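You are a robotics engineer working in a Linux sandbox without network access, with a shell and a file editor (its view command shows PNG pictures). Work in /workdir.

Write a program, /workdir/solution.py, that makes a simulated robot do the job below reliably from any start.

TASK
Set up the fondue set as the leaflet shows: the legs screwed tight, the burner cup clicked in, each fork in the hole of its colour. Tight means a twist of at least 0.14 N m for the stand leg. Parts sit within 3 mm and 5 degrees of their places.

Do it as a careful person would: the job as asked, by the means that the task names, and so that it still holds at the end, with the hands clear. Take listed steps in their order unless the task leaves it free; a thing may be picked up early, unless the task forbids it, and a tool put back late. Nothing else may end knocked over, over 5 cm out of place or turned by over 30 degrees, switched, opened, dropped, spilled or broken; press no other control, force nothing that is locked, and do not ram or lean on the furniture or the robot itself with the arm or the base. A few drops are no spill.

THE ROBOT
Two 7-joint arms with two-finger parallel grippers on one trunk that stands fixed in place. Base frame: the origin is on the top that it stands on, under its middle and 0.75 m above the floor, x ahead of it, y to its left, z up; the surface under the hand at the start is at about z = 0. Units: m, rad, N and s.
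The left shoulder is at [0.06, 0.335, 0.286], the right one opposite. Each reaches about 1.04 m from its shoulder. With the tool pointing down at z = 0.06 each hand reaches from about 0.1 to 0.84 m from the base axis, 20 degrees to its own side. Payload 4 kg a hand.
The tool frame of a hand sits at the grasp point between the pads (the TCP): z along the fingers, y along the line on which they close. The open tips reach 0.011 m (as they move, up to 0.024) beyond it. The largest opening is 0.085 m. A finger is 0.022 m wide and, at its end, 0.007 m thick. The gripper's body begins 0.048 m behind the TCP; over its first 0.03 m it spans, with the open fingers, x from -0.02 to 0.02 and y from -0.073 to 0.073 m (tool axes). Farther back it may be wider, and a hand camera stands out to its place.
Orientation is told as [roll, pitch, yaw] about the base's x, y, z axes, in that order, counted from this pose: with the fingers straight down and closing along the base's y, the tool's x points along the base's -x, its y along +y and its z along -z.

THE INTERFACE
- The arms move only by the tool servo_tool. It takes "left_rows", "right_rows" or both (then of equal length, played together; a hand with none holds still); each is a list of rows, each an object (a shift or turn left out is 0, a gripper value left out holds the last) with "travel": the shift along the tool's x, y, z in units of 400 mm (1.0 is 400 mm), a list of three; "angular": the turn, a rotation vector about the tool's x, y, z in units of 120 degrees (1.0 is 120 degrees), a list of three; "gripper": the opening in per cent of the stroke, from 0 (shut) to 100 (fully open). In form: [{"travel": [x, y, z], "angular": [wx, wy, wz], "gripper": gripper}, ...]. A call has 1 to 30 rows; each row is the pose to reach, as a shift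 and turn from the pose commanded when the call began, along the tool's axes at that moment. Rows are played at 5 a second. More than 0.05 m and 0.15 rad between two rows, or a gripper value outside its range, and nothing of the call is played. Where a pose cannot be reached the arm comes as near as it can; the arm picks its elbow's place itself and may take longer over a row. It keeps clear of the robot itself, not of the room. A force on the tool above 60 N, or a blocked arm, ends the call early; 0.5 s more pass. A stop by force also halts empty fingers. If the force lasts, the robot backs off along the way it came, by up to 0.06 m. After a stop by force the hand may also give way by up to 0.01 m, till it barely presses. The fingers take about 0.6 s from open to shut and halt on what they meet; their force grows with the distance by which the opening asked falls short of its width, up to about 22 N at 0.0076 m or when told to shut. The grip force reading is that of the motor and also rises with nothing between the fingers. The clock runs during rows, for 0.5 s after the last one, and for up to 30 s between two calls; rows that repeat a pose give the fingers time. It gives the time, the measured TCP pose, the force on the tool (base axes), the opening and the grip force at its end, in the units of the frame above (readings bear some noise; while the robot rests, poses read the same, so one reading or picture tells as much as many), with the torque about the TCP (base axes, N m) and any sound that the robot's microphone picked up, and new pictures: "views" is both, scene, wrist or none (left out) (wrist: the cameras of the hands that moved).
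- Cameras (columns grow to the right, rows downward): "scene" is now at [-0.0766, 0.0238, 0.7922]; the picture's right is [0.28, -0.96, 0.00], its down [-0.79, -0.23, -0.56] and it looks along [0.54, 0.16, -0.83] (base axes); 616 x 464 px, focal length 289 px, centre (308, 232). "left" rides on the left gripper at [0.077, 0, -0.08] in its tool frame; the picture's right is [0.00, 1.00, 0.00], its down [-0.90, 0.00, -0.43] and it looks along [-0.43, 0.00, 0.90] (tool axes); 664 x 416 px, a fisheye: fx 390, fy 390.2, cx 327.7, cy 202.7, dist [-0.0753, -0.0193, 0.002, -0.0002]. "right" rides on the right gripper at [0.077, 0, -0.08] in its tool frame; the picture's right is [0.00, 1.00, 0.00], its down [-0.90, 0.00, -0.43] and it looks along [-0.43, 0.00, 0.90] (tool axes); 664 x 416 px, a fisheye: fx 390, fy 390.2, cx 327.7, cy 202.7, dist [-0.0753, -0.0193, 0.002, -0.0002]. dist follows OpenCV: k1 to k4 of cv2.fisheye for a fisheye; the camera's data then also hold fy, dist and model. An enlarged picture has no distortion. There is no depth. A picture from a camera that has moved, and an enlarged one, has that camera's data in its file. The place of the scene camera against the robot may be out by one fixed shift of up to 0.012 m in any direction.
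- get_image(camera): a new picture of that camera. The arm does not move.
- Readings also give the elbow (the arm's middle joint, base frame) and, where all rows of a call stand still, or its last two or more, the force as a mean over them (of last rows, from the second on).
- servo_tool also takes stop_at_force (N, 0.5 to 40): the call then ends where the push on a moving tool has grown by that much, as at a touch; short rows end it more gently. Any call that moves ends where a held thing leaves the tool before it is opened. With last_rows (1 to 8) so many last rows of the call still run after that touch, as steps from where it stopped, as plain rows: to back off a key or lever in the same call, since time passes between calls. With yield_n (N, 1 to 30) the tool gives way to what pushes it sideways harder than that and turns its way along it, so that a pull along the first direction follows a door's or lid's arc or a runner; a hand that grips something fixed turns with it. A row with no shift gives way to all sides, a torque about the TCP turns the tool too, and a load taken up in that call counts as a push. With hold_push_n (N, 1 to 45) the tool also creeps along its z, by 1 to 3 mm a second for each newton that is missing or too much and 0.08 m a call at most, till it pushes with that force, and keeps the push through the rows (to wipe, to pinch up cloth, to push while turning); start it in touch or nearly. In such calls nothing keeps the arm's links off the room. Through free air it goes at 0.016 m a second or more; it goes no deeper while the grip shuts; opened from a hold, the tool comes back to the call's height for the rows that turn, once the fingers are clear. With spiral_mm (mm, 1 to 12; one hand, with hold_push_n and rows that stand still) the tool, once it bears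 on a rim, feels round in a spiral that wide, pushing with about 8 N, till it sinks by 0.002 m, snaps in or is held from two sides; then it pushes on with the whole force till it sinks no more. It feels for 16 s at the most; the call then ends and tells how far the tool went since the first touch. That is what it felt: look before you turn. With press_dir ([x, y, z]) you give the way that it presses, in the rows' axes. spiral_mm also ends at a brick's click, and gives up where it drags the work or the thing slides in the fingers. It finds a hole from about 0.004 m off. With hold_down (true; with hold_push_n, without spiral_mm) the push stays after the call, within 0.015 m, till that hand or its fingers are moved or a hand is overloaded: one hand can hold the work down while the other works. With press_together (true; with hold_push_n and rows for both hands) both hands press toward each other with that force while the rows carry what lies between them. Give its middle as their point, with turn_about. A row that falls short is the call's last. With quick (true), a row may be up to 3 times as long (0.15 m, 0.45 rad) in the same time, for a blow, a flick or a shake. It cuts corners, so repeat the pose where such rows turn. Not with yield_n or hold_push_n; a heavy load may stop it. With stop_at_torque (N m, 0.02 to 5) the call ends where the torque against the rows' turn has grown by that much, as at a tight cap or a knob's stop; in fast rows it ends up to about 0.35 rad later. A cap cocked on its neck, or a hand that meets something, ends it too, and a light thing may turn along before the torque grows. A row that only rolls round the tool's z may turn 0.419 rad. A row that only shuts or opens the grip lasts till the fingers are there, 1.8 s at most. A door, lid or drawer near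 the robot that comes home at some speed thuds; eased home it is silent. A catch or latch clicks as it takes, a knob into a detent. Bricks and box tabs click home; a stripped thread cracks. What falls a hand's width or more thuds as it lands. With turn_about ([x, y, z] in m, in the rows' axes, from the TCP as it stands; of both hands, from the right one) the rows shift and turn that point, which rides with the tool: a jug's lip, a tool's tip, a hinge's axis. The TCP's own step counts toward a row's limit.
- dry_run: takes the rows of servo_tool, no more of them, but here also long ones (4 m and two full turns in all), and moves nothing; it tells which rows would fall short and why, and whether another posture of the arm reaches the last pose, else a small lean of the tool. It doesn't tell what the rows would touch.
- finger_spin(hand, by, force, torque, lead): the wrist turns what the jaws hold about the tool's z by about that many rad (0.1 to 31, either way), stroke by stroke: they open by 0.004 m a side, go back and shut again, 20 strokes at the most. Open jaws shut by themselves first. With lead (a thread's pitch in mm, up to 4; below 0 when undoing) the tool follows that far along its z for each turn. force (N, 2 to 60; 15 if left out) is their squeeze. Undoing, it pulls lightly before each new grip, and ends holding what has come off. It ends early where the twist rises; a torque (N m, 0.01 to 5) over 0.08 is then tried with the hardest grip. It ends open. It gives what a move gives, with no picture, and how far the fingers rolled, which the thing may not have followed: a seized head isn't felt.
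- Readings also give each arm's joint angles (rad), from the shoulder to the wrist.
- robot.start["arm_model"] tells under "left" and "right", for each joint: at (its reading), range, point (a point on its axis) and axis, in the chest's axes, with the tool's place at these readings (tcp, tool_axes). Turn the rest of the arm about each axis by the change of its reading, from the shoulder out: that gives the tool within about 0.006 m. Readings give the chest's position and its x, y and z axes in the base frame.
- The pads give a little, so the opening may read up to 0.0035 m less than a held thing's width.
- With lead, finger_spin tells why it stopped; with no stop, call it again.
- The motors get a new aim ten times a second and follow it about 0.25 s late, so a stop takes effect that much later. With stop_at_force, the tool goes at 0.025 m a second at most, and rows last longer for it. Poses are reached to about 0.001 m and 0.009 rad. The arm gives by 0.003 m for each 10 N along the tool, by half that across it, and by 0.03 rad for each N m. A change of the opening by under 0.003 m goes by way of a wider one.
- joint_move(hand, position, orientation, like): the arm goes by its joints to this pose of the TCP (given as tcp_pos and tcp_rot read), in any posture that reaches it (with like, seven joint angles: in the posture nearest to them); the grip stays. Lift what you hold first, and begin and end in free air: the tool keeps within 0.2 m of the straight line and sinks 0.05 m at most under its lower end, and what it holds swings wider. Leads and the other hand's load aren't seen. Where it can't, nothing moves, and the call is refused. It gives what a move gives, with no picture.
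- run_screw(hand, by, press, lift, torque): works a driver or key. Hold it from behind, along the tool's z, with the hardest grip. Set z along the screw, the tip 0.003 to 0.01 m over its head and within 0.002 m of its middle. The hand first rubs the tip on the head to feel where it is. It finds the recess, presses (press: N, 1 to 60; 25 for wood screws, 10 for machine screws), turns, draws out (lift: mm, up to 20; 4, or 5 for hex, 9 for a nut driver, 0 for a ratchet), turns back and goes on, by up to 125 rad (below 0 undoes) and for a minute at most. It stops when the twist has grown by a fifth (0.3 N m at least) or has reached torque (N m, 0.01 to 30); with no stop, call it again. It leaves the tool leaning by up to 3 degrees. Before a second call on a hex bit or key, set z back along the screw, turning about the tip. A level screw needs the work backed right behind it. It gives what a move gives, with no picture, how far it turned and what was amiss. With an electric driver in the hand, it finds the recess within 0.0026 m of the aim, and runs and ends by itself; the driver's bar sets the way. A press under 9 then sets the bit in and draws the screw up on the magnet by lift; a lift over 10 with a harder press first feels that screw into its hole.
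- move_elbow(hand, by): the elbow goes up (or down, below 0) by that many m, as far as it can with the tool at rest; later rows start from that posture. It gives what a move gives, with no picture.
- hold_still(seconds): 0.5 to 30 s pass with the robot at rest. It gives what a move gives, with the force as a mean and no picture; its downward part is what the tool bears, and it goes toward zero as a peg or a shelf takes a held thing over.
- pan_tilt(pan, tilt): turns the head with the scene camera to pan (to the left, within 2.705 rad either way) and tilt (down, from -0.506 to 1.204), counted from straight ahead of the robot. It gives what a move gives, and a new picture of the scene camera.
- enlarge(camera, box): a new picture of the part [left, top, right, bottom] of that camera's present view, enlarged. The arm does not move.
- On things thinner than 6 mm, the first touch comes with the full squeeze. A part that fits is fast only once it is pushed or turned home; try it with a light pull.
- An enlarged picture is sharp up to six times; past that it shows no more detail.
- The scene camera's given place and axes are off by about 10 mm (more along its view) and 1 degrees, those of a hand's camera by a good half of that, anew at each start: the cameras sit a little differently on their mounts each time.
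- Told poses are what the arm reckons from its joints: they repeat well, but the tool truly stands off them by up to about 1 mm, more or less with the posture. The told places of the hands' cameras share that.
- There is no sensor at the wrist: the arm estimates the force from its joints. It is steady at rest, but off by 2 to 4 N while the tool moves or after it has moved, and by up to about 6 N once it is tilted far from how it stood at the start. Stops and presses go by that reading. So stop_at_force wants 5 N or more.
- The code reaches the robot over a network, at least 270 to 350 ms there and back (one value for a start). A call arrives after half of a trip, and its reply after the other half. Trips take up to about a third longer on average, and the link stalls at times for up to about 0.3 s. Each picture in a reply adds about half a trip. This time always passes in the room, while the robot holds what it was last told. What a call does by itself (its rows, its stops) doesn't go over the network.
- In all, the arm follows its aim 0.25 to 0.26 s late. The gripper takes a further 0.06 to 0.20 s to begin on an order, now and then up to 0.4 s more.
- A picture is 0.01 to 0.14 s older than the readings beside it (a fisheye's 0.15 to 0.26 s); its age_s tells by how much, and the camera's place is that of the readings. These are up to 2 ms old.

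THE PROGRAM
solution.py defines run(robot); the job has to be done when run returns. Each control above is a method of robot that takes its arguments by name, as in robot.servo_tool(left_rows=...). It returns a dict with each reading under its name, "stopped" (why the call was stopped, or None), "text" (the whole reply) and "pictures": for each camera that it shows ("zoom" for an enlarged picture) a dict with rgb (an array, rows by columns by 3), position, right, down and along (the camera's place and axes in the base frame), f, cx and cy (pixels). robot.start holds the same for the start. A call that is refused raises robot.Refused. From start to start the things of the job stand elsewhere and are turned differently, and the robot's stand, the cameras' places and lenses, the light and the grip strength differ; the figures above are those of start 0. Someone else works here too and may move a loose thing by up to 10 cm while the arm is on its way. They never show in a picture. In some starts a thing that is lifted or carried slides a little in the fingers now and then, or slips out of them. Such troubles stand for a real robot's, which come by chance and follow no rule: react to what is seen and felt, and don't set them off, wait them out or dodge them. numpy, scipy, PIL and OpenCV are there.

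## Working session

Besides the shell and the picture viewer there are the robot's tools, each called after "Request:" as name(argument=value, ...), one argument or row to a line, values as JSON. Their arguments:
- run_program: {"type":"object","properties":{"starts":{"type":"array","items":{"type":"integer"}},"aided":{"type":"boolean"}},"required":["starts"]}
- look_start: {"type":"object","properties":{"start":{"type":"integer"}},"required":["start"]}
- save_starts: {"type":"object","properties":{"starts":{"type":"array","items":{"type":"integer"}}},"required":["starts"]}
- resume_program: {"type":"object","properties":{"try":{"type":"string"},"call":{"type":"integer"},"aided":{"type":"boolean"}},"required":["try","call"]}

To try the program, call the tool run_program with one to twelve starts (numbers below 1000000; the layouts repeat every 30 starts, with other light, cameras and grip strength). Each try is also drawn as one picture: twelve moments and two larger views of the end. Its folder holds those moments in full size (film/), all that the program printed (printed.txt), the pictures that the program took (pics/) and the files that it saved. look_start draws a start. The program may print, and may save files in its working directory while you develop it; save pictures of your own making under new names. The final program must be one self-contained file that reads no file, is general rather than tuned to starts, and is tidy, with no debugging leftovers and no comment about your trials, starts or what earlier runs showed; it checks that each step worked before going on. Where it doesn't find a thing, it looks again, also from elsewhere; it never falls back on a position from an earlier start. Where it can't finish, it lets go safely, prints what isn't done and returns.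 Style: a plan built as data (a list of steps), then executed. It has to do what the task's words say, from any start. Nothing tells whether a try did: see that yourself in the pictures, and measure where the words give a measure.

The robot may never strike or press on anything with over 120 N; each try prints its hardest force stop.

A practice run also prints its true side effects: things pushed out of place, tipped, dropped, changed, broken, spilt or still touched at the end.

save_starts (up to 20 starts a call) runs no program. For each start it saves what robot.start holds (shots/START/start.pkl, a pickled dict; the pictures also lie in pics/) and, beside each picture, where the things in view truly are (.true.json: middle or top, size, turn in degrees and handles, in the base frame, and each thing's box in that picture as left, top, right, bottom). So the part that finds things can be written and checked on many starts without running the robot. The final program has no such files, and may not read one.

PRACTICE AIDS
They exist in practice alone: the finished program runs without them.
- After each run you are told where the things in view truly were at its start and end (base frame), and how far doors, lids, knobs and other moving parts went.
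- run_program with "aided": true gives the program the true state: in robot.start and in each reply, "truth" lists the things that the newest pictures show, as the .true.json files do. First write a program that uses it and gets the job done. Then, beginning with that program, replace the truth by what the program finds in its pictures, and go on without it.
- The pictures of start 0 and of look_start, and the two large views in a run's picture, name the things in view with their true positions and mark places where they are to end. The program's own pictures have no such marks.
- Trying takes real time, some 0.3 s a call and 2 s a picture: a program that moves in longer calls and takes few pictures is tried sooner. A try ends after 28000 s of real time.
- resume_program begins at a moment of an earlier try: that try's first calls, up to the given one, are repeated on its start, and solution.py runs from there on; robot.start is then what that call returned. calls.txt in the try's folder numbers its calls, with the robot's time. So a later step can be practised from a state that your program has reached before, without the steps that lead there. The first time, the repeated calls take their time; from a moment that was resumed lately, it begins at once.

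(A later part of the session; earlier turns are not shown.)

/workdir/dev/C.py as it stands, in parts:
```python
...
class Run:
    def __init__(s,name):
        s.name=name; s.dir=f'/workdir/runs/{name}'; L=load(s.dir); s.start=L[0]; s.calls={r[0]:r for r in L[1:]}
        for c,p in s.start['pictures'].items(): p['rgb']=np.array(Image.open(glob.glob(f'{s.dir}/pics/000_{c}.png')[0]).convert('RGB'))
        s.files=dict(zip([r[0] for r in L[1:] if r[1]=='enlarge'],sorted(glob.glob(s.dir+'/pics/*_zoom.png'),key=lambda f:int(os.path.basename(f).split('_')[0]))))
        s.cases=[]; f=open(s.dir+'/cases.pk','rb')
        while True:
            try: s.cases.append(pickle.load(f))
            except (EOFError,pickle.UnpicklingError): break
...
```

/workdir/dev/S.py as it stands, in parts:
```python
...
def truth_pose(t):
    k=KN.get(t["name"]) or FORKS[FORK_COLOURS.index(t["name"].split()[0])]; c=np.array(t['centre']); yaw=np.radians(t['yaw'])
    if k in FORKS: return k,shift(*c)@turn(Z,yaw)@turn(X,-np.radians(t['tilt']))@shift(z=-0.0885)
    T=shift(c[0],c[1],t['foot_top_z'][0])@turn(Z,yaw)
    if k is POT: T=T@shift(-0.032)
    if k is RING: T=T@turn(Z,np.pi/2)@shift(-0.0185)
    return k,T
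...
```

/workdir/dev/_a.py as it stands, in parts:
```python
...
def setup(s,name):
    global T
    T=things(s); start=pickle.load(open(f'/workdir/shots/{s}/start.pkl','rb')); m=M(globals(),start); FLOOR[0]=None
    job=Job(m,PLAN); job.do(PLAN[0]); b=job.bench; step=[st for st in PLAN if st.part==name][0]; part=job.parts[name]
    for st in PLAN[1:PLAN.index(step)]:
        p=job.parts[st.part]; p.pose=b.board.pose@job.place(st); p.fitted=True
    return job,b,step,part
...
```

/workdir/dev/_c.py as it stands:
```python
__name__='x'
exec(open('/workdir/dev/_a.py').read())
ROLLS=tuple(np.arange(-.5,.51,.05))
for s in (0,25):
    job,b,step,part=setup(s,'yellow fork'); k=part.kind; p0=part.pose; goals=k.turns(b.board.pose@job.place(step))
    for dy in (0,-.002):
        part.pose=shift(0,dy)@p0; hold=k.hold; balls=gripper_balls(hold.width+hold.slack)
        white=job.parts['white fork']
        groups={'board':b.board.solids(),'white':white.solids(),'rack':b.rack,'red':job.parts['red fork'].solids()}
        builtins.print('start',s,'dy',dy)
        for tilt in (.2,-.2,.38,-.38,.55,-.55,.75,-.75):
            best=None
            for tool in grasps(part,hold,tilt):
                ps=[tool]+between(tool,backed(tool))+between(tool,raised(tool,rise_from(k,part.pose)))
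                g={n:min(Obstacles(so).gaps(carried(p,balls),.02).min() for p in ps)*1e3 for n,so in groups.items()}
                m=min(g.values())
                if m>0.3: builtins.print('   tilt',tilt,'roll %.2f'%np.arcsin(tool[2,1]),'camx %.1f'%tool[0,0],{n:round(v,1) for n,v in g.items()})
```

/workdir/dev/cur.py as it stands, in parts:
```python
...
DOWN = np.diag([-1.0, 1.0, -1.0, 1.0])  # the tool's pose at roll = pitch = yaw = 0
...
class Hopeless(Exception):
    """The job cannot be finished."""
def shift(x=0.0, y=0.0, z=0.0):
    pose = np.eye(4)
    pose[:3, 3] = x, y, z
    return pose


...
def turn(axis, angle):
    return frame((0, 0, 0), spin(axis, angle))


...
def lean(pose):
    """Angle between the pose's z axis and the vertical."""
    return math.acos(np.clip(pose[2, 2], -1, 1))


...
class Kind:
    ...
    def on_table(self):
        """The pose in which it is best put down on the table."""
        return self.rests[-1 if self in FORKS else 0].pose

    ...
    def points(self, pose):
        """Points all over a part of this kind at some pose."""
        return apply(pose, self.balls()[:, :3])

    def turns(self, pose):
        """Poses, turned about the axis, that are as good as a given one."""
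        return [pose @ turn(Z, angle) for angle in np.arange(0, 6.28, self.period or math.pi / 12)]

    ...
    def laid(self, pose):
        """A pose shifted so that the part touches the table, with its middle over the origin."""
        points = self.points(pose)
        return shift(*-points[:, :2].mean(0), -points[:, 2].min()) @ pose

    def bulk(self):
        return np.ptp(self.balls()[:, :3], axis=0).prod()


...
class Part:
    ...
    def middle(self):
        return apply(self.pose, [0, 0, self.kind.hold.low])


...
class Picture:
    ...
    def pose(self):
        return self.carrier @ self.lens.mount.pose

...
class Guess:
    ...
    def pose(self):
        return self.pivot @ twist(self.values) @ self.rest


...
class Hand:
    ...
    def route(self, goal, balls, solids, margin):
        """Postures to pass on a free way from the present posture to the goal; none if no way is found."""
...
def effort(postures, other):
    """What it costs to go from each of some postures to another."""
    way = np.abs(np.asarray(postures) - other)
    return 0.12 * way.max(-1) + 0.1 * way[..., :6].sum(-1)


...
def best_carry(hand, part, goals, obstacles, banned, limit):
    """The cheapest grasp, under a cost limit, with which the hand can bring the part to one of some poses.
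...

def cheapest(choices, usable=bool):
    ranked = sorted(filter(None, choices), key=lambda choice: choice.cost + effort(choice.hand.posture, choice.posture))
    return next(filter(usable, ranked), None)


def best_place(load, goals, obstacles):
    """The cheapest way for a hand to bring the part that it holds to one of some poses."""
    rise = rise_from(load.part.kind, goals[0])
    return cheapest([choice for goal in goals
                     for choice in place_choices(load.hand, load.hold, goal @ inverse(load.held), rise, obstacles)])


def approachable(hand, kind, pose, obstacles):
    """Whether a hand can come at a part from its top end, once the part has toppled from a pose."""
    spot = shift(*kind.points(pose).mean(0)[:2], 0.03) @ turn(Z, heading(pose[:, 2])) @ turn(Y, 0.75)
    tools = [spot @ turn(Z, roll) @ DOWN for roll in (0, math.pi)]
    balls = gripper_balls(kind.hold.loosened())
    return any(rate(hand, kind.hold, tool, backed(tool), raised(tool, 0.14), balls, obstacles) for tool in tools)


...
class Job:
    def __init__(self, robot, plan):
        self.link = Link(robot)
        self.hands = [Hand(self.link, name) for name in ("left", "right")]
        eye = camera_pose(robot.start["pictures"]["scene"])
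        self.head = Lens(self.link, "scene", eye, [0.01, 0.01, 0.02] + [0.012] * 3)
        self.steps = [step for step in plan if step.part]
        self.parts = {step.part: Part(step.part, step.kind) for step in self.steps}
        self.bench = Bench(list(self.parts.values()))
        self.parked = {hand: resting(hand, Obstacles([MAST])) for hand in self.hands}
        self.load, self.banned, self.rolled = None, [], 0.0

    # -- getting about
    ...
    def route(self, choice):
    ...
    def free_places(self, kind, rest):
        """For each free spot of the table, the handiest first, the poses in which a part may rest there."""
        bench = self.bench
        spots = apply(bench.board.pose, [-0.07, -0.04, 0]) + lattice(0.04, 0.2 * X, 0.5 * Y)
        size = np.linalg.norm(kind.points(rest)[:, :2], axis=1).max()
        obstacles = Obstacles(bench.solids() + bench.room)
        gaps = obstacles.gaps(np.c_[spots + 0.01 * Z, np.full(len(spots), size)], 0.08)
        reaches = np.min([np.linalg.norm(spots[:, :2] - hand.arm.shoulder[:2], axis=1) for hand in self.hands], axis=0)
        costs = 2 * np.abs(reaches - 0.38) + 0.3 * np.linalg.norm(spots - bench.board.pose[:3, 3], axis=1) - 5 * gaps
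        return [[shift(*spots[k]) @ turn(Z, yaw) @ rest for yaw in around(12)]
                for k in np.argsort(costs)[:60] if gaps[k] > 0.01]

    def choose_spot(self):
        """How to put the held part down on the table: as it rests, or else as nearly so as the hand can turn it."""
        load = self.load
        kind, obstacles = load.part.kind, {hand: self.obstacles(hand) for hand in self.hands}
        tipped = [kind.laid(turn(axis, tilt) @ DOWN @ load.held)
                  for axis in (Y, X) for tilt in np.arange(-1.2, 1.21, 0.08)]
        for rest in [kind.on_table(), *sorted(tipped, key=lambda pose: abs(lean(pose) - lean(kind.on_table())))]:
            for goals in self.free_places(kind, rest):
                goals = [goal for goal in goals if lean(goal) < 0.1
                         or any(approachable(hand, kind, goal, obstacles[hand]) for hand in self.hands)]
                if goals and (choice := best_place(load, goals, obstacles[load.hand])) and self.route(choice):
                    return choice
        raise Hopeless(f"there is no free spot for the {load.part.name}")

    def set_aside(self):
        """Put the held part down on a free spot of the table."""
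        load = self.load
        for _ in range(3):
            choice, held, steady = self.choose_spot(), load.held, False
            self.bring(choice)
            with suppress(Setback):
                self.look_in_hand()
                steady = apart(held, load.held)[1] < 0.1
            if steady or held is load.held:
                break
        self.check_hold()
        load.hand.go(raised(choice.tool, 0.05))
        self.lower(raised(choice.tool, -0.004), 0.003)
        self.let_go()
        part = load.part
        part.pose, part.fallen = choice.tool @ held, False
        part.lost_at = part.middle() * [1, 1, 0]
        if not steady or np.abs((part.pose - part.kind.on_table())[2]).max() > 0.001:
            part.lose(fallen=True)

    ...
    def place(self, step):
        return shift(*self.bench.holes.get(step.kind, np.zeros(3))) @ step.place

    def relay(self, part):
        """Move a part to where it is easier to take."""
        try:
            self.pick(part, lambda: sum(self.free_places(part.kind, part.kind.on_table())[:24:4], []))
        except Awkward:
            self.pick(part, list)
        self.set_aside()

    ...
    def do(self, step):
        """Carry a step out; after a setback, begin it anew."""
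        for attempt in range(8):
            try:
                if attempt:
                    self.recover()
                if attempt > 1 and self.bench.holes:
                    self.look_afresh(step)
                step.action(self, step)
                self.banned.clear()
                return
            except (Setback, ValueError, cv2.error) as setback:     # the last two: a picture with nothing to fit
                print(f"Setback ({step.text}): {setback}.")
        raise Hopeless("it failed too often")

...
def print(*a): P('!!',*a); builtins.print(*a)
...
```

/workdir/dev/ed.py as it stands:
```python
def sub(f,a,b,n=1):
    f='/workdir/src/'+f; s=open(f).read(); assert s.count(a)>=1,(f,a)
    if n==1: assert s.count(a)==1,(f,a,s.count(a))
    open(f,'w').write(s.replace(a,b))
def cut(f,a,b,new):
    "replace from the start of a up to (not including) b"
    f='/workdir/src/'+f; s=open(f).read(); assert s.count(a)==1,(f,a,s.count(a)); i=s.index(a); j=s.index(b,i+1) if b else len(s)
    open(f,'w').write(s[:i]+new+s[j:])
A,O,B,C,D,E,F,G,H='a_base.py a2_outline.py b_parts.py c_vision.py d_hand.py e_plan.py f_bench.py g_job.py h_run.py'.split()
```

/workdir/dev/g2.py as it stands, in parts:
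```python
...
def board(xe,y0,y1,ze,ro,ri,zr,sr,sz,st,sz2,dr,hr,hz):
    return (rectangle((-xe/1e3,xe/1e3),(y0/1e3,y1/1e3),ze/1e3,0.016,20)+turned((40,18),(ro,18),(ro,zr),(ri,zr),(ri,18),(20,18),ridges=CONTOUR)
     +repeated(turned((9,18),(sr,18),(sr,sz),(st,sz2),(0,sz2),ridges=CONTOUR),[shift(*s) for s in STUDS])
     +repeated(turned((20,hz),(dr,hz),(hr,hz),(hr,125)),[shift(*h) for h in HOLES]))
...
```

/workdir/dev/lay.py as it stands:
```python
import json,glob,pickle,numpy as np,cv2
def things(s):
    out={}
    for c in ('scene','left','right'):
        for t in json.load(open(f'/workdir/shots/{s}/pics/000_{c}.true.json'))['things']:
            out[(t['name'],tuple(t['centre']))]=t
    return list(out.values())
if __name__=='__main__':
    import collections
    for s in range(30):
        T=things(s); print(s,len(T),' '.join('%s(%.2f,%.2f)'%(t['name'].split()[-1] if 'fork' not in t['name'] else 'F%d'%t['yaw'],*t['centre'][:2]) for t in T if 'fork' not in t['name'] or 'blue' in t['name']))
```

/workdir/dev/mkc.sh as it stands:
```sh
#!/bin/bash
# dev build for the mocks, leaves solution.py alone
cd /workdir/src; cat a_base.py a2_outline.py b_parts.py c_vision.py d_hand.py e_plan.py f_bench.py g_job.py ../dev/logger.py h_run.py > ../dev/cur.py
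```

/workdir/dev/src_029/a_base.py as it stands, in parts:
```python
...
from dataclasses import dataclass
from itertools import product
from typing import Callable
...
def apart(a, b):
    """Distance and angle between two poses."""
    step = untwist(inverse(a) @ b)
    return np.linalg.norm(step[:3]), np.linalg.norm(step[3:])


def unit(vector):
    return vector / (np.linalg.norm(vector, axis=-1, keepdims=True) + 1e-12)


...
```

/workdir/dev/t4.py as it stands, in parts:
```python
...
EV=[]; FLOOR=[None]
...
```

```bash
cd /workdir/dev; export OMP_NUM_THREADS=1 OPENBLAS_NUM_THREADS=1; sed -i "s/@turn(X,-np.radians(t\['tilt'\]))@shift(z=-0.0885)/@turn(X,-np.radians(t['tilt']))@shift(z=-0.0885)@turn(Z,np.pi)/" S.py; time python3 _c.py | head -120
```

```text
start 0 dy 0
   tilt 0.2 roll -0.25 camx 1.0 {'board': np.float64(1.9), 'white': np.float64(2.9), 'rack': np.float64(4.1), 'red': np.float64(20.0)}
   tilt 0.2 roll 0.25 camx -1.0 {'board': np.float64(3.8), 'white': np.float64(2.9), 'rack': np.float64(2.9), 'red': np.float64(20.0)}
   tilt 0.2 roll -0.30 camx 1.0 {'board': np.float64(6.9), 'white': np.float64(2.1), 'rack': np.float64(3.7), 'red': np.float64(20.0)}
   tilt 0.2 roll 0.30 camx -1.0 {'board': np.float64(8.9), 'white': np.float64(2.1), 'rack': np.float64(2.9), 'red': np.float64(20.0)}
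   tilt 0.2 roll -0.35 camx 1.0 {'board': np.float64(12.0), 'white': np.float64(1.6), 'rack': np.float64(3.3), 'red': np.float64(20.0)}
   tilt 0.2 roll 0.35 camx -1.0 {'board': np.float64(14.0), 'white': np.float64(1.6), 'rack': np.float64(2.9), 'red': np.float64(20.0)}
   tilt 0.2 roll -0.40 camx 1.0 {'board': np.float64(17.3), 'white': np.float64(1.0), 'rack': np.float64(3.1), 'red': np.float64(20.0)}
   tilt 0.2 roll 0.40 camx -1.0 {'board': np.float64(19.2), 'white': np.float64(1.0), 'rack': np.float64(2.9), 'red': np.float64(20.0)}
   tilt 0.2 roll -0.45 camx 1.0 {'board': np.float64(20.0), 'white': np.float64(0.3), 'rack': np.float64(2.8), 'red': np.float64(20.0)}
   tilt 0.2 roll 0.45 camx -1.0 {'board': np.float64(20.0), 'white': np.float64(0.3), 'rack': np.float64(2.8), 'red': np.float64(20.0)}
   tilt -0.2 roll -0.25 camx 1.0 {'board': np.float64(3.8), 'white': np.float64(2.9), 'rack': np.float64(2.9), 'red': np.float64(20.0)}
   tilt -0.2 roll 0.25 camx -1.0 {'board': np.float64(1.9), 'white': np.float64(2.9), 'rack': np.float64(4.1), 'red': np.float64(20.0)}
   tilt -0.2 roll -0.30 camx 1.0 {'board': np.float64(8.9), 'white': np.float64(2.1), 'rack': np.float64(2.9), 'red': np.float64(20.0)}
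   tilt -0.2 roll 0.30 camx -1.0 {'board': np.float64(6.9), 'white': np.float64(2.1), 'rack': np.float64(3.7), 'red': np.float64(20.0)}
   tilt -0.2 roll -0.35 camx 1.0 {'board': np.float64(14.0), 'white': np.float64(1.6), 'rack': np.float64(2.9), 'red': np.float64(20.0)}
   tilt -0.2 roll 0.35 camx -1.0 {'board': np.float64(12.0), 'white': np.float64(1.6), 'rack': np.float64(3.3), 'red': np.float64(20.0)}
   tilt -0.2 roll -0.40 camx 1.0 {'board': np.float64(19.2), 'white': np.float64(1.0), 'rack': np.float64(2.9), 'red': np.float64(20.0)}
   tilt -0.2 roll 0.40 camx -1.0 {'board': np.float64(17.3), 'white': np.float64(1.0), 'rack': np.float64(3.1), 'red': np.float64(20.0)}
   tilt -0.2 roll -0.45 camx 1.0 {'board': np.float64(20.0), 'white': np.float64(0.3), 'rack': np.float64(2.8), 'red': np.float64(20.0)}
   tilt -0.2 roll 0.45 camx -1.0 {'board': np.float64(20.0), 'white': np.float64(0.3), 'rack': np.float64(2.8), 'red': np.float64(20.0)}
   tilt 0.38 roll 0.25 camx -0.9 {'board': np.float64(2.8), 'white': np.float64(2.5), 'rack': np.float64(1.9), 'red': np.float64(20.0)}
   tilt 0.38 roll -0.30 camx 0.9 {'board': np.float64(4.5), 'white': np.float64(2.1), 'rack': np.float64(3.8), 'red': np.float64(20.0)}
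   tilt 0.38 roll 0.30 camx -0.9 {'board': np.float64(7.5), 'white': np.float64(2.1), 'rack': np.float64(1.8), 'red': np.float64(20.0)}
   tilt 0.38 roll -0.35 camx 0.9 {'board': np.float64(9.4), 'white': np.float64(1.6), 'rack': np.float64(3.2), 'red': np.float64(20.0)}
   tilt 0.38 roll 0.35 camx -0.9 {'board': np.float64(12.4), 'white': np.float64(1.6), 'rack': np.float64(1.7), 'red': np.float64(20.0)}
   tilt 0.38 roll -0.40 camx 0.9 {'board': np.float64(14.3), 'white': np.float64(1.0), 'rack': np.float64(2.6), 'red': np.float64(20.0)}
   tilt 0.38 roll 0.40 camx -0.9 {'board': np.float64(17.3), 'white': np.float64(1.0), 'rack': np.float64(1.5), 'red': np.float64(20.0)}
   tilt 0.38 roll -0.45 camx 0.9 {'board': np.float64(19.2), 'white': np.float64(0.3), 'rack': np.float64(2.1), 'red': np.float64(20.0)}
   tilt 0.38 roll 0.45 camx -0.9 {'board': np.float64(19.9), 'white': np.float64(0.3), 'rack': np.float64(1.4), 'red': np.float64(20.0)}
   tilt -0.38 roll -0.25 camx 0.9 {'board': np.float64(2.8), 'white': np.float64(2.5), 'rack': np.float64(1.9), 'red': np.float64(20.0)}
   tilt -0.38 roll -0.30 camx 0.9 {'board': np.float64(7.5), 'white': np.float64(2.1), 'rack': np.float64(1.8), 'red': np.float64(20.0)}
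   tilt -0.38 roll 0.30 camx -0.9 {'board': np.float64(4.5), 'white': np.float64(2.1), 'rack': np.float64(3.8), 'red': np.float64(20.0)}
   tilt -0.38 roll -0.35 camx 0.9 {'board': np.float64(12.4), 'white': np.float64(1.6), 'rack': np.float64(1.7), 'red': np.float64(20.0)}
   tilt -0.38 roll 0.35 camx -0.9 {'board': np.float64(9.4), 'white': np.float64(1.6), 'rack': np.float64(3.2), 'red': np.float64(20.0)}
   tilt -0.38 roll -0.40 camx 0.9 {'board': np.float64(17.3), 'white': np.float64(1.0), 'rack': np.float64(1.5), 'red': np.float64(20.0)}
   tilt -0.38 roll 0.40 camx -0.9 {'board': np.float64(14.3), 'white': np.float64(1.0), 'rack': np.float64(2.6), 'red': np.float64(20.0)}
   tilt -0.38 roll -0.45 camx 0.9 {'board': np.float64(19.9), 'white': np.float64(0.3), 'rack': np.float64(1.4), 'red': np.float64(20.0)}
   tilt -0.38 roll 0.45 camx -0.9 {'board': np.float64(19.2), 'white': np.float64(0.3), 'rack': np.float64(2.1), 'red': np.float64(20.0)}
   tilt 0.55 roll -0.30 camx 0.8 {'board': np.float64(1.6), 'white': np.float64(2.1), 'rack': np.float64(3.3), 'red': np.float64(20.0)}
   tilt 0.55 roll -0.35 camx 0.8 {'board': np.float64(6.0), 'white': np.float64(1.6), 'rack': np.float64(2.7), 'red': np.float64(20.0)}
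   tilt 0.55 roll -0.40 camx 0.8 {'board': np.float64(10.5), 'white': np.float64(1.1), 'rack': np.float64(2.2), 'red': np.float64(20.0)}
   tilt 0.55 roll -0.45 camx 0.8 {'board': np.float64(15.1), 'white': np.float64(0.3), 'rack': np.float64(1.6), 'red': np.float64(20.0)}
   tilt -0.55 roll 0.30 camx -0.8 {'board': np.float64(1.6), 'white': np.float64(2.1), 'rack': np.float64(3.3), 'red': np.float64(20.0)}
   tilt -0.55 roll 0.35 camx -0.8 {'board': np.float64(6.0), 'white': np.float64(1.6), 'rack': np.float64(2.7), 'red': np.float64(20.0)}
   tilt -0.55 roll 0.40 camx -0.8 {'board': np.float64(10.5), 'white': np.float64(1.1), 'rack': np.float64(2.2), 'red': np.float64(20.0)}
   tilt -0.55 roll 0.45 camx -0.8 {'board': np.float64(15.1), 'white': np.float64(0.3), 'rack': np.float64(1.6), 'red': np.float64(20.0)}
   tilt 0.75 roll -0.35 camx 0.7 {'board': np.float64(1.2), 'white': np.float64(1.7), 'rack': np.float64(1.1), 'red': np.float64(20.0)}
   tilt 0.75 roll -0.40 camx 0.7 {'board': np.float64(5.2), 'white': np.float64(0.3), 'rack': np.float64(0.5), 'red': np.float64(20.0)}
   tilt -0.75 roll 0.35 camx -0.7 {'board': np.float64(1.2), 'white': np.float64(1.7), 'rack': np.float64(1.1), 'red': np.float64(20.0)}
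   tilt -0.75 roll 0.40 camx -0.7 {'board': np.float64(5.2), 'white': np.float64(0.3), 'rack': np.float64(0.5), 'red': np.float64(20.0)}
start 0 dy -0.002
   tilt 0.2 roll 0.20 camx -1.0 {'board': np.float64(0.8), 'white': np.float64(2.2), 'rack': np.float64(3.1), 'red': np.float64(20.0)}
   tilt 0.2 roll -0.25 camx 1.0 {'board': np.float64(3.9), 'white': np.float64(1.2), 'rack': np.float64(4.2), 'red': np.float64(20.0)}
   tilt 0.2 roll 0.25 camx -1.0 {'board': np.float64(5.8), 'white': np.float64(1.2), 'rack': np.float64(2.9), 'red': np.float64(20.0)}
   tilt 0.2 roll -0.30 camx 1.0 {'board': np.float64(8.9), 'white': np.float64(0.4), 'rack': np.float64(3.7), 'red': np.float64(20.0)}
   tilt 0.2 roll 0.30 camx -1.0 {'board': np.float64(10.9), 'white': np.float64(0.4), 'rack': np.float64(2.9), 'red': np.float64(20.0)}
   tilt -0.2 roll -0.20 camx 1.0 {'board': np.float64(0.8), 'white': np.float64(2.2), 'rack': np.float64(3.1), 'red': np.float64(20.0)}
   tilt -0.2 roll -0.25 camx 1.0 {'board': np.float64(5.8), 'white': np.float64(1.2), 'rack': np.float64(2.9), 'red': np.float64(20.0)}
   tilt -0.2 roll 0.25 camx -1.0 {'board': np.float64(3.9), 'white': np.float64(1.2), 'rack': np.float64(4.2), 'red': np.float64(20.0)}
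   tilt -0.2 roll -0.30 camx 1.0 {'board': np.float64(10.9), 'white': np.float64(0.4), 'rack': np.float64(2.9), 'red': np.float64(20.0)}
   tilt -0.2 roll 0.30 camx -1.0 {'board': np.float64(8.9), 'white': np.float64(0.4), 'rack': np.float64(3.7), 'red': np.float64(20.0)}
   tilt 0.38 roll -0.25 camx 0.9 {'board': np.float64(1.8), 'white': np.float64(0.7), 'rack': np.float64(4.1), 'red': np.float64(20.0)}
   tilt 0.38 roll 0.25 camx -0.9 {'board': np.float64(4.8), 'white': np.float64(0.7), 'rack': np.float64(1.8), 'red': np.float64(20.0)}
   tilt -0.38 roll -0.25 camx 0.9 {'board': np.float64(4.8), 'white': np.float64(0.7), 'rack': np.float64(1.8), 'red': np.float64(20.0)}
   tilt -0.38 roll 0.25 camx -0.9 {'board': np.float64(1.8), 'white': np.float64(0.7), 'rack': np.float64(4.1), 'red': np.float64(20.0)}
   tilt 0.55 roll -0.30 camx 0.8 {'board': np.float64(3.6), 'white': np.float64(0.3), 'rack': np.float64(3.3), 'red': np.float64(20.0)}
   tilt -0.55 roll 0.30 camx -0.8 {'board': np.float64(3.6), 'white': np.float64(0.3), 'rack': np.float64(3.3), 'red': np.float64(20.0)}
start 25 dy 0
   tilt 0.2 roll -0.35 camx 1.0 {'board': np.float64(4.6), 'white': np.float64(1.6), 'rack': np.float64(3.3), 'red': np.float64(20.0)}
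   tilt 0.2 roll 0.35 camx -1.0 {'board': np.float64(2.8), 'white': np.float64(1.6), 'rack': np.float64(2.9), 'red': np.float64(20.0)}
   tilt 0.2 roll -0.40 camx 1.0 {'board': np.float64(9.8), 'white': np.float64(1.0), 'rack': np.float64(3.1), 'red': np.float64(20.0)}
   tilt 0.2 roll 0.40 camx -1.0 {'board': np.float64(8.0), 'white': np.float64(1.0), 'rack': np.float64(2.9), 'red': np.float64(20.0)}
   tilt 0.2 roll -0.45 camx 1.0 {'board': np.float64(11.5), 'white': np.float64(0.3), 'rack': np.float64(2.8), 'red': np.float64(20.0)}
   tilt 0.2 roll 0.45 camx -1.0 {'board': np.float64(11.2), 'white': np.float64(0.3), 'rack': np.float64(2.8), 'red': np.float64(20.0)}
   tilt -0.2 roll -0.35 camx 1.0 {'board': np.float64(2.8), 'white': np.float64(1.6), 'rack': np.float64(2.9), 'red': np.float64(20.0)}
   tilt -0.2 roll 0.35 camx -1.0 {'board': np.float64(4.6), 'white': np.float64(1.6), 'rack': np.float64(3.3), 'red': np.float64(20.0)}
   tilt -0.2 roll -0.40 camx 1.0 {'board': np.float64(8.0), 'white': np.float64(1.0), 'rack': np.float64(2.9), 'red': np.float64(20.0)}
   tilt -0.2 roll 0.40 camx -1.0 {'board': np.float64(9.8), 'white': np.float64(1.0), 'rack': np.float64(3.1), 'red': np.float64(20.0)}
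   tilt -0.2 roll -0.45 camx 1.0 {'board': np.float64(11.2), 'white': np.float64(0.3), 'rack': np.float64(2.8), 'red': np.float64(20.0)}
   tilt -0.2 roll 0.45 camx -1.0 {'board': np.float64(11.5), 'white': np.float64(0.3), 'rack': np.float64(2.8), 'red': np.float64(20.0)}
   tilt 0.38 roll -0.35 camx 0.9 {'board': np.float64(2.9), 'white': np.float64(1.6), 'rack': np.float64(3.2), 'red': np.float64(20.0)}
   tilt 0.38 roll -0.40 camx 0.9 {'board': np.float64(7.8), 'white': np.float64(1.0), 'rack': np.float64(2.6), 'red': np.float64(20.0)}
   tilt 0.38 roll 0.40 camx -0.9 {'board': np.float64(5.0), 'white': np.float64(1.0), 'rack': np.float64(1.9), 'red': np.float64(20.0)}
   tilt 0.38 roll -0.45 camx 0.9 {'board': np.float64(10.8), 'white': np.float64(0.3), 'rack': np.float64(2.1), 'red': np.float64(20.0)}
   tilt 0.38 roll 0.45 camx -0.9 {'board': np.float64(10.0), 'white': np.float64(0.3), 'rack': np.float64(1.7), 'red': np.float64(20.0)}
   tilt -0.38 roll 0.35 camx -0.9 {'board': np.float64(2.9), 'white': np.float64(1.6), 'rack': np.float64(3.2), 'red': np.float64(20.0)}
   tilt -0.38 roll -0.40 camx 0.9 {'board': np.float64(5.0), 'white': np.float64(1.0), 'rack': np.float64(1.9), 'red': np.float64(20.0)}
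   tilt -0.38 roll 0.40 camx -0.9 {'board': np.float64(7.8), 'white': np.float64(1.0), 'rack': np.float64(2.6), 'red': np.float64(20.0)}
   tilt -0.38 roll -0.45 camx 0.9 {'board': np.float64(10.0), 'white': np.float64(0.3), 'rack': np.float64(1.7), 'red': np.float64(20.0)}
   tilt -0.38 roll 0.45 camx -0.9 {'board': np.float64(10.8), 'white': np.float64(0.3), 'rack': np.float64(2.1), 'red': np.float64(20.0)}
   tilt 0.55 roll -0.35 camx 0.9 {'board': np.float64(0.4), 'white': np.float64(1.6), 'rack': np.float64(2.7), 'red': np.float64(20.0)}
   tilt 0.55 roll -0.40 camx 0.9 {'board': np.float64(4.9), 'white': np.float64(1.1), 'rack': np.float64(2.2), 'red': np.float64(20.0)}
   tilt 0.55 roll -0.45 camx 0.9 {'board': np.float64(9.5), 'white': np.float64(0.3), 'rack': np.float64(1.6), 'red': np.float64(20.0)}
   tilt -0.55 roll 0.35 camx -0.9 {'board': np.float64(0.4), 'white': np.float64(1.6), 'rack': np.float64(2.7), 'red': np.float64(20.0)}
   tilt -0.55 roll 0.40 camx -0.9 {'board': np.float64(4.9), 'white': np.float64(1.1), 'rack': np.float64(2.2), 'red': np.float64(20.0)}
   tilt -0.55 roll 0.45 camx -0.9 {'board': np.float64(9.5), 'white': np.float64(0.3), 'rack': np.float64(1.6), 'red': np.float64(20.0)}
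   tilt 0.75 roll -0.40 camx 0.7 {'board': np.float64(0.4), 'white': np.float64(0.3), 'rack': np.float64(0.5), 'red': np.float64(20.0)}
   tilt -0.75 roll 0.40 camx -0.7 {'board': np.float64(0.4), 'white': np.float64(0.3), 'rack': np.float64(0.5), 'red': np.float64(20.0)}
start 25 dy -0.002
   tilt 0.2 roll -0.30 camx 1.0 {'board': np.float64(1.5), 'white': np.float64(0.4), 'rack': np.float64(3.6), 'red': np.float64(20.0)}
   tilt -0.2 roll 0.30 camx -1.0 {'board': np.float64(1.5), 'white': np.float64(0.4), 'rack': np.float64(3.6), 'red': np.float64(20.0)}
real	0m17.499s
user	0m17.389s
sys	0m0.062s
```

```bash
cd /workdir/dev; export OMP_NUM_THREADS=1 OPENBLAS_NUM_THREADS=1; cp -r ../src src_030; cat > /tmp/x.py <<'E'
from ed import *
sub(G,'''        self.load, self.banned, self.rolled = None, [], 0.0
''','''        self.load, self.rolled = None, 0.0
        self.banned, self.used = [], []     # the grasps, and the spots on the table, not to be tried again in a step
''')
sub(G,'''        costs = 2 * np.abs(reaches - 0.38) + 0.3 * np.linalg.norm(spots - bench.board.pose[:3, 3], axis=1) - 5 * gaps
''','''        costs = 2 * np.abs(reaches - 0.38) + 0.3 * np.linalg.norm(spots - bench.board.pose[:3, 3], axis=1) - 5 * gaps
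        costs += sum(0.1 * (np.linalg.norm(spots - spot, axis=1) < 0.06) for spot in self.used)
''')
cut(G,'    def choose_spot(self):','    def set_aside(self):','''    def choose_spot(self):
        """How to put the held part down on the table: at best so that it can go from there straight to its place,
        or else as nearly as it rests as the hand can turn it."""
        load = self.load
        kind, obstacles = load.part.kind, {hand: self.obstacles(hand, load.part) for hand in self.hands}
        step = next(step for step in self.steps if step.part == load.part.name)
        ends = kind.turns(self.bench.board.pose @ self.place(step))

        def handy(pose):
            return any(best_carry(hand, Part(kind.name, kind, pose), ends, obstacles[hand], [], 10)
                       for hand in self.hands)

        def in_reach(pose):
            return lean(pose) < 0.1 or any(approachable(hand, kind, pose, obstacles[hand]) for hand in self.hands)

        tipped = [kind.laid(turn(axis, tilt) @ DOWN @ load.held)
                  for axis in (Y, X) for tilt in np.arange(-1.2, 1.21, 0.08)]
        rests = [kind.on_table(), *sorted(tipped, key=lambda pose: abs(lean(pose) - lean(kind.on_table())))]
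        for rest, good in [(rests[0], handy)] + [(rest, in_reach) for rest in rests]:
            for goals in self.free_places(kind, rest)[:20 if good is handy else None]:
                choices = [best_place(load, [goal], obstacles[load.hand]) for goal in goals]
                choice = cheapest(choices, lambda choice: good(choice.tool @ load.held))
                if choice and self.route(choice):
                    return choice
        raise Hopeless(f"there is no free spot for the {load.part.name}")

''')
sub(G,'''        part.lost_at = part.middle() * [1, 1, 0]
        if not steady''','''        part.lost_at = part.middle() * [1, 1, 0]
        self.used.append(part.lost_at)
        if not steady''')
sub(G,'''                step.action(self, step)
                self.banned.clear()
''','''                step.action(self, step)
                self.banned, self.used = [], []
''')
E
PYTHONPATH=.:$PYTHONPATH python3 /tmp/x.py; ./mkc.sh; cat > _c.py <<'E'
# forced relay of the yellow fork (or others) in the mock
import sys; A=sys.argv[1:]
__name__='x'
exec(open('/workdir/dev/_a.py').read())
for s in map(int,A[2:]):
  for name in A[0].split(','):
    job,b,step,part=setup(s,name); EV.clear(); t0=time.process_time(); said=[]; print=lambda *a:said.append(a[0].split(':')[1][:45])
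    if A[1]=='shift':
        part.pose=shift(0,-.002)@part.pose
    try:
        if A[1]=='force': job.relay(part)
        FLOOR[0]=None if A[1]!='force' else FLOOR[0]
        job.do(step); res='OK'
    except (Hopeless,Setback) as e: res='FAIL '+str(e)
    builtins.print(s,name,res,' '.join(EV),said[:2],'cpu %.0f'%(time.process_time()-t0),flush=True)
E
python3 _c.py "yellow fork" shift 0 7 9 22 23 25 28 12
```

```text
0 yellow fork OK take(r 0 tilt 0.27 slant 1.57) down 95 (tool 0.08) take(r 0 tilt 0.55 slant 1.02) down 0 (tool 1.02) [] cpu 23
7 yellow fork OK take(r 0 tilt 0.27 slant 1.57) down 95 (tool 0.08) take(r 0 tilt 0.55 slant 1.02) down 0 (tool 1.02) [] cpu 19
9 yellow fork OK take(l 10 tilt 0.15 slant 1.57) down 90 (tool 0.15) take(l 0 tilt 0.55 slant 1.02) down 0 (tool 1.02) [] cpu 11
22 yellow fork OK take(r 0 tilt 0.27 slant 1.57) down 95 (tool 0.08) take(r 0 tilt 0.55 slant 1.02) down 0 (tool 1.02) [] cpu 22
23 yellow fork OK take(r 10 tilt 0.15 slant 1.57) down 90 (tool 0.15) take(l 0 tilt 0.75 slant 0.82) down 0 (tool 0.82) [] cpu 10
25 yellow fork OK take(r 10 tilt 0.52 slant 1.19) down 91 (tool 0.40) take(r 0 tilt 0.38 slant 1.19) down 0 (tool 1.19) [] cpu 15
28 yellow fork OK take(r 0 tilt 0.41 slant 1.19) down 0 (tool 1.19) [] cpu 1
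12 yellow fork OK take(r 0 tilt 0.41 slant 1.19) down 0 (tool 1.19) [] cpu 1
```

```bash
cd /workdir/dev; export OMP_NUM_THREADS=1 OPENBLAS_NUM_THREADS=1; head -30 ../src/a_base.py; cat > /tmp/x.py <<'E'
from ed import *
cut(G,'    def choose_spot(self):','    def set_aside(self):','''    def set_downs(self):
        """The ways to put the held part on the table: as it rests, then as nearly so as the hand can turn it."""
        load = self.load
        kind, obstacles = load.part.kind, self.obstacles(load.hand, load.part)
        tipped = [kind.laid(turn(axis, tilt) @ DOWN @ load.held)
                  for axis in (Y, X) for tilt in np.arange(-1.2, 1.21, 0.08)]
        for rest in [kind.on_table(), *sorted(tipped, key=lambda pose: abs(lean(pose) - lean(kind.on_table())))]:
            for goals in self.free_places(kind, rest):
                yield from ranked(best_place(load, [goal], obstacles) for goal in goals)

    def choose_spot(self):
        """Where to put the held part down: if it can be, so that it can go from there straight to its place."""
        part, held = self.load.part, self.load.held
        kind, obstacles = part.kind, {hand: self.obstacles(hand, part) for hand in self.hands}
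        step = next(step for step in self.steps if step.part == part.name)
        goals = kind.turns(self.bench.board.pose @ self.place(step))

        def handy(choice):
            there = Part(part.name, kind, kind.settled(choice.tool @ held))
            return (apart(there.pose, choice.tool @ held)[1] < 0.3
                    and any(best_carry(hand, there, goals, obstacles[hand], [], 10) for hand in self.hands))

        def in_reach(choice):
            pose = choice.tool @ held
            return lean(pose) < 0.1 or any(approachable(hand, kind, pose, obstacles[hand]) for hand in self.hands)

        for choice in chain(filter(handy, islice(self.set_downs(), 100)), filter(in_reach, self.set_downs())):
            if self.route(choice):
                return choice
        raise Hopeless(f"there is no free spot for the {part.name}")

''')
sub(E,'''def cheapest(choices, usable=bool):
    ranked = sorted(filter(None, choices), key=lambda choice: choice.cost + effort(choice.hand.posture, choice.posture))
    return next(filter(usable, ranked), None)
''','''def ranked(choices):
    return sorted(filter(None, choices), key=lambda choice: choice.cost + effort(choice.hand.posture, choice.posture))


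def cheapest(choices, usable=bool):
    return next(filter(usable, ranked(choices)), None)
''')
sub(B,'''    def bulk(self):
''','''    def settled(self, pose):
        """The pose in which it comes to rest on the table if it is let go at a slight slant."""
        axis = unit(np.cross(Z, pose[:3, 2]) + 1e-9 * X)
        rest = self.laid(turn(axis, lean(self.on_table()) - lean(pose)) @ pose)
        return shift(*self.points(pose)[:, :2].mean(0)) @ rest

    def bulk(self):
''')
sub(A,'from itertools import product','from itertools import chain, islice, product')
E
PYTHONPATH=.:$PYTHONPATH python3 /tmp/x.py; ./mkc.sh; python3 _c.py "yellow fork" shift 0 7 9 22 23 25 28 12
```

```text
"""Sets up the fondue set as its leaflet shows.

Parts are found and measured by fitting their outlines to camera pictures. Grasps and arm
postures are chosen against a simple model of the room. PLAN, at the end, lists the steps.
Lengths are in metres and angles in radians; poses are 4 x 4 matrices in the base frame.
"""
import math
from contextlib import suppress
from dataclasses import dataclass
from itertools import product
from typing import Callable

import cv2
import numpy as np
from scipy.ndimage import uniform_filter
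from scipy.optimize import linear_sum_assignment
from scipy.spatial.transform import Rotation

# ------------------------------------------------------------------------------ geometry

X, Y, Z = np.eye(3)
DOWN = np.diag([-1.0, 1.0, -1.0, 1.0])  # the tool's pose at roll = pitch = yaw = 0
THIRD = 2 * math.pi / 3


class Setback(Exception):
    """Something did not work; the step may be tried again."""


class Awkward(Setback):
0 yellow fork OK take(r 0 tilt 0.27 slant 1.57) down 95 (tool 0.08) take(r 0 tilt 0.20 slant 1.37) down 0 (tool 1.37) [] cpu 22
7 yellow fork OK take(r 0 tilt 0.27 slant 1.57) down 95 (tool 0.08) take(r 0 tilt 0.38 slant 1.19) down 0 (tool 1.19) [] cpu 17
9 yellow fork OK take(l 10 tilt 0.15 slant 1.57) down 90 (tool 0.15) take(l 0 tilt 0.55 slant 1.02) down 0 (tool 1.02) [] cpu 9
22 yellow fork OK take(r 0 tilt 0.27 slant 1.57) down 95 (tool 0.08) take(r 0 tilt 0.20 slant 1.37) down 0 (tool 1.37) [] cpu 19
23 yellow fork OK take(r 10 tilt 0.15 slant 1.57) down 90 (tool 0.15) take(l 0 tilt 0.75 slant 0.82) down 0 (tool 0.82) [] cpu 9
25 yellow fork OK take(r 10 tilt 0.52 slant 1.19) down 91 (tool 0.40) take(r 0 tilt 0.38 slant 1.19) down 0 (tool 1.19) [] cpu 14
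28 yellow fork OK take(r 0 tilt 0.41 slant 1.19) down 0 (tool 1.19) [] cpu 1
12 yellow fork OK take(r 0 tilt 0.41 slant 1.19) down 0 (tool 1.19) [] cpu 1
```

```bash
cd /workdir/dev; export OMP_NUM_THREADS=1 OPENBLAS_NUM_THREADS=1; time timeout 570 python3 t3.py a $(seq 0 14) 2>&1 | tr '\n' ' ' | sed 's/start/\nstart/g' | cut -c1-220
```

```text
start 0 16: The fondue set is set up.    t 1675 calls 391 cpu 41 
start 1 16: The fondue set is set up.    t 1741 calls 410 cpu 43 
start 2 16: The fondue set is set up.    t 1710 calls 405 cpu 39 
start 3 16: The fondue set is set up.    t 1689 calls 403 cpu 27 
start 4 16: The fondue set is set up.    t 1680 calls 400 cpu 30 
start 5 16: The fondue set is set up.    t 1711 calls 403 cpu 44 
start 6 16: The fondue set is set up.    t 1629 calls 384 cpu 38 
start 7 16: The fondue set is set up.    t 1642 calls 389 cpu 35 
start 8 16: The fondue set is set up.    t 1700 calls 401 cpu 38 
start 9 16: The fondue set is set up.    t 1649 calls 383 cpu 37 
start 10 16: The fondue set is set up.    t 1725 calls 411 cpu 40 
start 11 16: The fondue set is set up.    t 1723 calls 410 cpu 37 
start 12 16: The fondue set is set up.    t 1672 calls 393 cpu 38 
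start 13 16: The fondue set is set up.    t 1737 calls 411 cpu 38 
start 14 16: The fondue set is set up.    t 1667 calls 395 cpu 32 
real	9m19.065s
user	9m17.690s
sys	0m0.420s
```

```bash
cd /workdir/dev; export OMP_NUM_THREADS=1 OPENBLAS_NUM_THREADS=1; time timeout 570 python3 t3.py a $(seq 15 29) 2>&1 | tr '\n' ' ' | sed 's/start/\nstart/g' | cut -c1-220
```

```text
start 15 16: The fondue set is set up.    t 1723 calls 411 cpu 37 
start 16 16: The fondue set is set up.    t 1769 calls 423 cpu 36 
start 17 16: The fondue set is set up.    t 1670 calls 394 cpu 33 
start 18 16: The fondue set is set up.    t 1691 calls 395 cpu 38 
start 19 16: The fondue set is set up.    t 1747 calls 419 cpu 33 
start 20 16: The fondue set is set up.    t 1702 calls 397 cpu 29 
start 21 16: The fondue set is set up.    t 1672 calls 392 cpu 31 
start 22 16: The fondue set is set up.    t 1699 calls 398 cpu 32 
start 23 16: The fondue set is set up.    t 1719 calls 410 cpu 31 
start 24 16: The fondue set is set up.    t 1706 calls 397 cpu 34 
start 25 16: The fondue set is set up.    t 1641 calls 385 cpu 39 
start 26 16: The fondue set is set up.    t 1749 calls 421 cpu 41 
start 27 16: The fondue set is set up.    t 1659 calls 385 cpu 36 
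start 28 16: The fondue set is set up.    t 1661 calls 388 cpu 39 
start 29 16: The fondue set is set up.    t 1763 calls 419 cpu 46 
real	8m56.797s
user	8m55.978s
sys	0m0.303s
```

```bash
cd /workdir/dev; export OMP_NUM_THREADS=1 OPENBLAS_NUM_THREADS=1; time timeout 570 python3 t4.py a 11 1 all 2>&1 | cut -c1-330
```

```text
/workdir/dev/t4.py:22: RuntimeWarning: invalid value encountered in arccos
  h=_pk(self,part,goals); EV.append('take(%s %s tilt %.2f slant %.2f)'%(h.name[0],[id(x) for x in [part.kind.hold,*part.kind.spares]].index(id(self.load.hold)),np.pi-lean(h.pose),np.arccos(-self.load.held[2,2]))); return h
4 burner cup 90 [ -24.0 -221.0    0.0] OK | take(r 0 tilt 0.67 slant 0.91) down 0 (tool 0.91) take(l 0 tilt 0.00 slant nan) down 0 (tool 0.00) [] t 168 cpu 10
3 burner cup 180 [ -62.0 -301.0    0.0] OK | take(r 0 tilt 0.55 slant 2.59) down 93 (tool 0.96) take(r 0 tilt 0.57 slant 1.02) down 0 (tool 1.02) take(r 0 tilt 0.00 slant 0.00) down 0 (tool 0.00) [] t 282 cpu 28
29 fuel tin 90 [-163.0 -248.0    0.0] OK | take(l 0 tilt 0.67 slant 0.91) down 0 (tool 0.91) take(r 0 tilt 0.00 slant nan) down 0 (tool 0.00) [] t 194 cpu 18
8 fuel tin 180 [-57.0   8.0  18.0] OK | take(r 1 tilt 1.02 slant 2.12) down 62 (tool 1.04) take(l 0 tilt 0.55 slant 1.02) down 0 (tool 1.02) take(l 0 tilt 0.00 slant 0.00) down 0 (tool 0.00) [] t 289 cpu 34
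21 damper 149 [ 36.0 -62.0  18.0] OK | take(r 0 tilt 0.20 slant 2.80) down 106 (tool 0.96) take(r 0 tilt 0.75 slant 2.39) down 68 (tool 1.20) take(l 0 tilt 0.00 slant 0.00) down 0 (tool 0.00) [] t 311 cpu 43
7 damper 180 [-189.0 -102.0    0.0] OK | take(r 0 tilt 0.75 slant 2.39) down 82 (tool 0.96) take(l 0 tilt 0.75 slant 2.39) down 73 (tool 1.12) take(r 0 tilt 0.00 slant 0.00) down 0 (tool 0.00) [] t 342 cpu 50
12 pot ring 180 [-145.0  139.0    0.0] OK | take(l 0 tilt 0.75 slant 2.39) down 68 (tool 1.20) take(r 0 tilt 0.00 slant 0.00) down 0 (tool 0.00) [] t 194 cpu 16
3 crock 70 [-154.0  438.0    0.0] OK | take(r 0 tilt 0.32 slant 1.01) down 0 (tool 1.01) [] t 115 cpu 2
2 pot 86 [ 76.0 168.0   0.0] OK | take(l 0 tilt 0.79 slant 0.77) down 0 (tool 0.77) [] t 108 cpu 1
19 first leg 93.6 [-124.0  165.0    0.0] OK | take(r 0 tilt 0.38 slant 2.01) down 47 (tool 1.20) take(l 0 tilt 0.55 slant 1.02) down 0 (tool 1.02) [] t 218 cpu 11
14 third leg 93.6 [-177.0  -52.0    0.0] OK | take(l 0 tilt 0.20 slant 1.43) down 13 (tool 1.20) take(l 0 tilt 0.38 slant 1.19) down 0 (tool 1.19) [] t 217 cpu 12
19 red fork 90 [ -88.0 -221.0    0.0] OK | take(l 0 tilt 0.66 slant 0.91) down 0 (tool 0.91) [] t 106 cpu 3
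0 purple fork 90 [  65.0 -144.0   18.0] FAIL it failed too often |  [' no way was found to take hold of the purple ', ' no way was found to take hold of the purple '] t 242 cpu 152
4 lid 147 [ -29.0 -157.0   18.0] FAIL it failed too often |  [' no way was found to take hold of the lid.', ' no way was found to take hold of the lid.'] t 323 cpu 40
real	7m11.091s
user	7m10.156s
sys	0m0.257s
```

```bash
cd /workdir/dev; export OMP_NUM_THREADS=1 OPENBLAS_NUM_THREADS=1; time timeout 570 python3 _c.py "yellow fork,purple fork" force 0 3 7 10 13 22 25 29 2>&1 | cut -c1-300;  timeout 300 python3 _c.py "pot ring,pot,crock,fuel tin,second leg" force 0 10 2>&1 | cut -c1-300
```

```text
0 yellow fork OK take(r 0 tilt 0.46 slant 1.19) down 87 (tool 0.32) take(r 0 tilt 0.55 slant 1.02) down 0 (tool 1.02) [] cpu 15
0 purple fork OK take(l 10 tilt 0.20 slant 1.37) down 90 (tool 0.20) take(l 0 tilt 0.55 slant 1.02) down 0 (tool 1.02) [] cpu 21
3 yellow fork OK take(r 10 tilt 0.15 slant 1.57) down 90 (tool 0.15) take(r 0 tilt 0.20 slant 1.37) down 0 (tool 1.37) [] cpu 7
3 purple fork OK take(r 10 tilt 0.38 slant 1.19) down 90 (tool 0.38) take(l 0 tilt 0.55 slant 1.02) down 0 (tool 1.02) [] cpu 10
7 yellow fork OK take(r 0 tilt 0.33 slant 1.37) down 97 (tool 0.32) take(r 0 tilt 0.55 slant 1.02) down 0 (tool 1.02) [] cpu 12
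7 purple fork OK take(r 10 tilt 0.38 slant 1.19) down 90 (tool 0.38) take(r 0 tilt 0.38 slant 1.19) down 0 (tool 1.19) [] cpu 9
10 yellow fork OK take(r 10 tilt 0.15 slant 1.57) down 90 (tool 0.15) take(l 0 tilt 0.75 slant 0.82) down 0 (tool 0.82) [] cpu 7
10 purple fork OK take(r 10 tilt 0.38 slant 1.19) down 90 (tool 0.38) take(l 0 tilt 0.55 slant 1.02) down 0 (tool 1.02) [] cpu 10
13 yellow fork OK take(r 4 tilt 0.38 slant 1.19) down 90 (tool 0.38) take(r 0 tilt 0.38 slant 1.19) down 0 (tool 1.19) [] cpu 9
13 purple fork OK take(r 10 tilt 0.38 slant 1.19) down 90 (tool 0.38) take(r 0 tilt 0.38 slant 1.19) down 0 (tool 1.19) [] cpu 9
22 yellow fork OK take(r 0 tilt 0.42 slant 1.37) down 97 (tool 0.32) take(r 0 tilt 0.66 slant 0.91) down 0 (tool 0.91) [] cpu 14
22 purple fork OK take(l 10 tilt 0.20 slant 1.37) down 90 (tool 0.20) take(l 0 tilt 0.55 slant 1.02) down 0 (tool 1.02) [] cpu 16
25 yellow fork OK take(r 0 tilt 0.42 slant 1.37) down 97 (tool 0.32) take(r 0 tilt 0.38 slant 1.19) down 0 (tool 1.19) [] cpu 13
25 purple fork OK take(r 10 tilt 0.38 slant 1.19) down 90 (tool 0.38) take(l 0 tilt 0.55 slant 1.02) down 0 (tool 1.02) [] cpu 8
29 yellow fork OK take(l 10 tilt 0.38 slant 1.19) down 90 (tool 0.38) take(l 0 tilt 0.75 slant 0.82) down 0 (tool 0.82) [] cpu 25
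29 purple fork OK take(l 10 tilt 0.20 slant 1.37) down 90 (tool 0.20) take(l 0 tilt 0.55 slant 1.02) down 0 (tool 1.02) [] cpu 24
0 pot ring OK take(r 0 tilt 0.38 slant 0.38) down 0 (tool 0.38) take(r 0 tilt 0.00 slant 0.00) down 0 (tool 0.00) [] cpu 4
0 pot OK take(l 0 tilt 0.08 slant 0.08) down 0 (tool 0.08) take(l 0 tilt 0.08 slant 0.08) down 0 (tool 0.08) [] cpu 4
0 crock OK take(l 0 tilt 0.00 slant 0.00) down 0 (tool 0.00) take(l 0 tilt 0.00 slant 0.00) down 0 (tool 0.00) [] cpu 5
0 fuel tin OK take(l 0 tilt 0.00 slant 0.00) down 0 (tool 0.00) take(l 0 tilt 0.00 slant 0.00) down 0 (tool 0.00) [] cpu 9
0 second leg OK take(r 0 tilt 0.00 slant 0.00) down 0 (tool 0.00) take(r 0 tilt 0.00 slant 0.00) down 0 (tool 0.00) [] cpu 10
10 pot ring OK take(l 0 tilt 0.00 slant 0.00) down 0 (tool 0.00) take(l 0 tilt 0.00 slant 0.00) down 0 (tool 0.00) [] cpu 4
10 pot OK take(r 0 tilt 0.08 slant 0.08) down 0 (tool 0.08) take(r 0 tilt 0.08 slant 0.08) down 0 (tool 0.08) [] cpu 4
10 crock OK take(r 0 tilt 0.00 slant 0.00) down 0 (tool 0.00) take(r 0 tilt 0.00 slant 0.00) down 0 (tool 0.00) [] cpu 7
10 fuel tin OK take(r 0 tilt 0.20 slant 0.20) down 0 (tool 0.20) take(r 0 tilt 0.00 slant 0.00) down 0 (tool 0.00) [] cpu 8
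10 second leg OK take(l 0 tilt 0.00 slant 0.00) down 0 (tool 0.00) take(l 0 tilt 0.00 slant 0.00) down 0 (tool 0.00) [] cpu 7
real	3m39.450s
user	3m39.379s
sys	0m0.248s
```

```bash
cd /workdir; cat runs/030_start306/printed.txt; ls runs/030_start306/film; python3 -c "
from PIL import Image
im=Image.open('runs/030_start306/film.png'); print(im.size)"; ls runs/030_start306/pics | grep png | tr '\n' ' ' | sed 's/_zoom.png//g'
```

```text
Setback (put the lid on): the lid does not sit in its place.
The fondue set is set up.
00_0s.png
01_32s.png
02_57s.png
03_98s.png
04_126s.png
05_278s.png
06_351s.png
07_557s.png
08_776s.png
09_1065s.png
10_1320s.png
11_1590s.png
(1280, 1000)
000_left.png 000_right.png 000_scene.png 005 008 012 014 017 024 027 030 034 041 043 056 057 060 061 069 070 074 076 089 090 097 099 126 127 131 133 144 145 147 148 154 155 158 160 172 173 177 179 205 206 212 214 224 225 228 229 236 237 240 242 255 256 263 265 291 292 296 298 309 310 312 313 321 322 326 328 339 340 342 343 351 352 357 359 370 371 373 374 382 383 389 391 401 402 404 405 413 414 417 419 429 430 432 433 440 441 444 446 457 458 460 461 467 468 471 473 483 484 487 488 495 496 505 506 508 509 511 512 515 518 528 529 531 532 539 540 544 547 549 561 562 564 565 567 568 577 578 583 585 597 598 600 601 608 609 615 617 628 629 631 632 640 641 646 648 659 660 662 663 670 671 677 679 690 691 693 694 701 702 707 709 721 722 724 725 732 733 737 739 
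```

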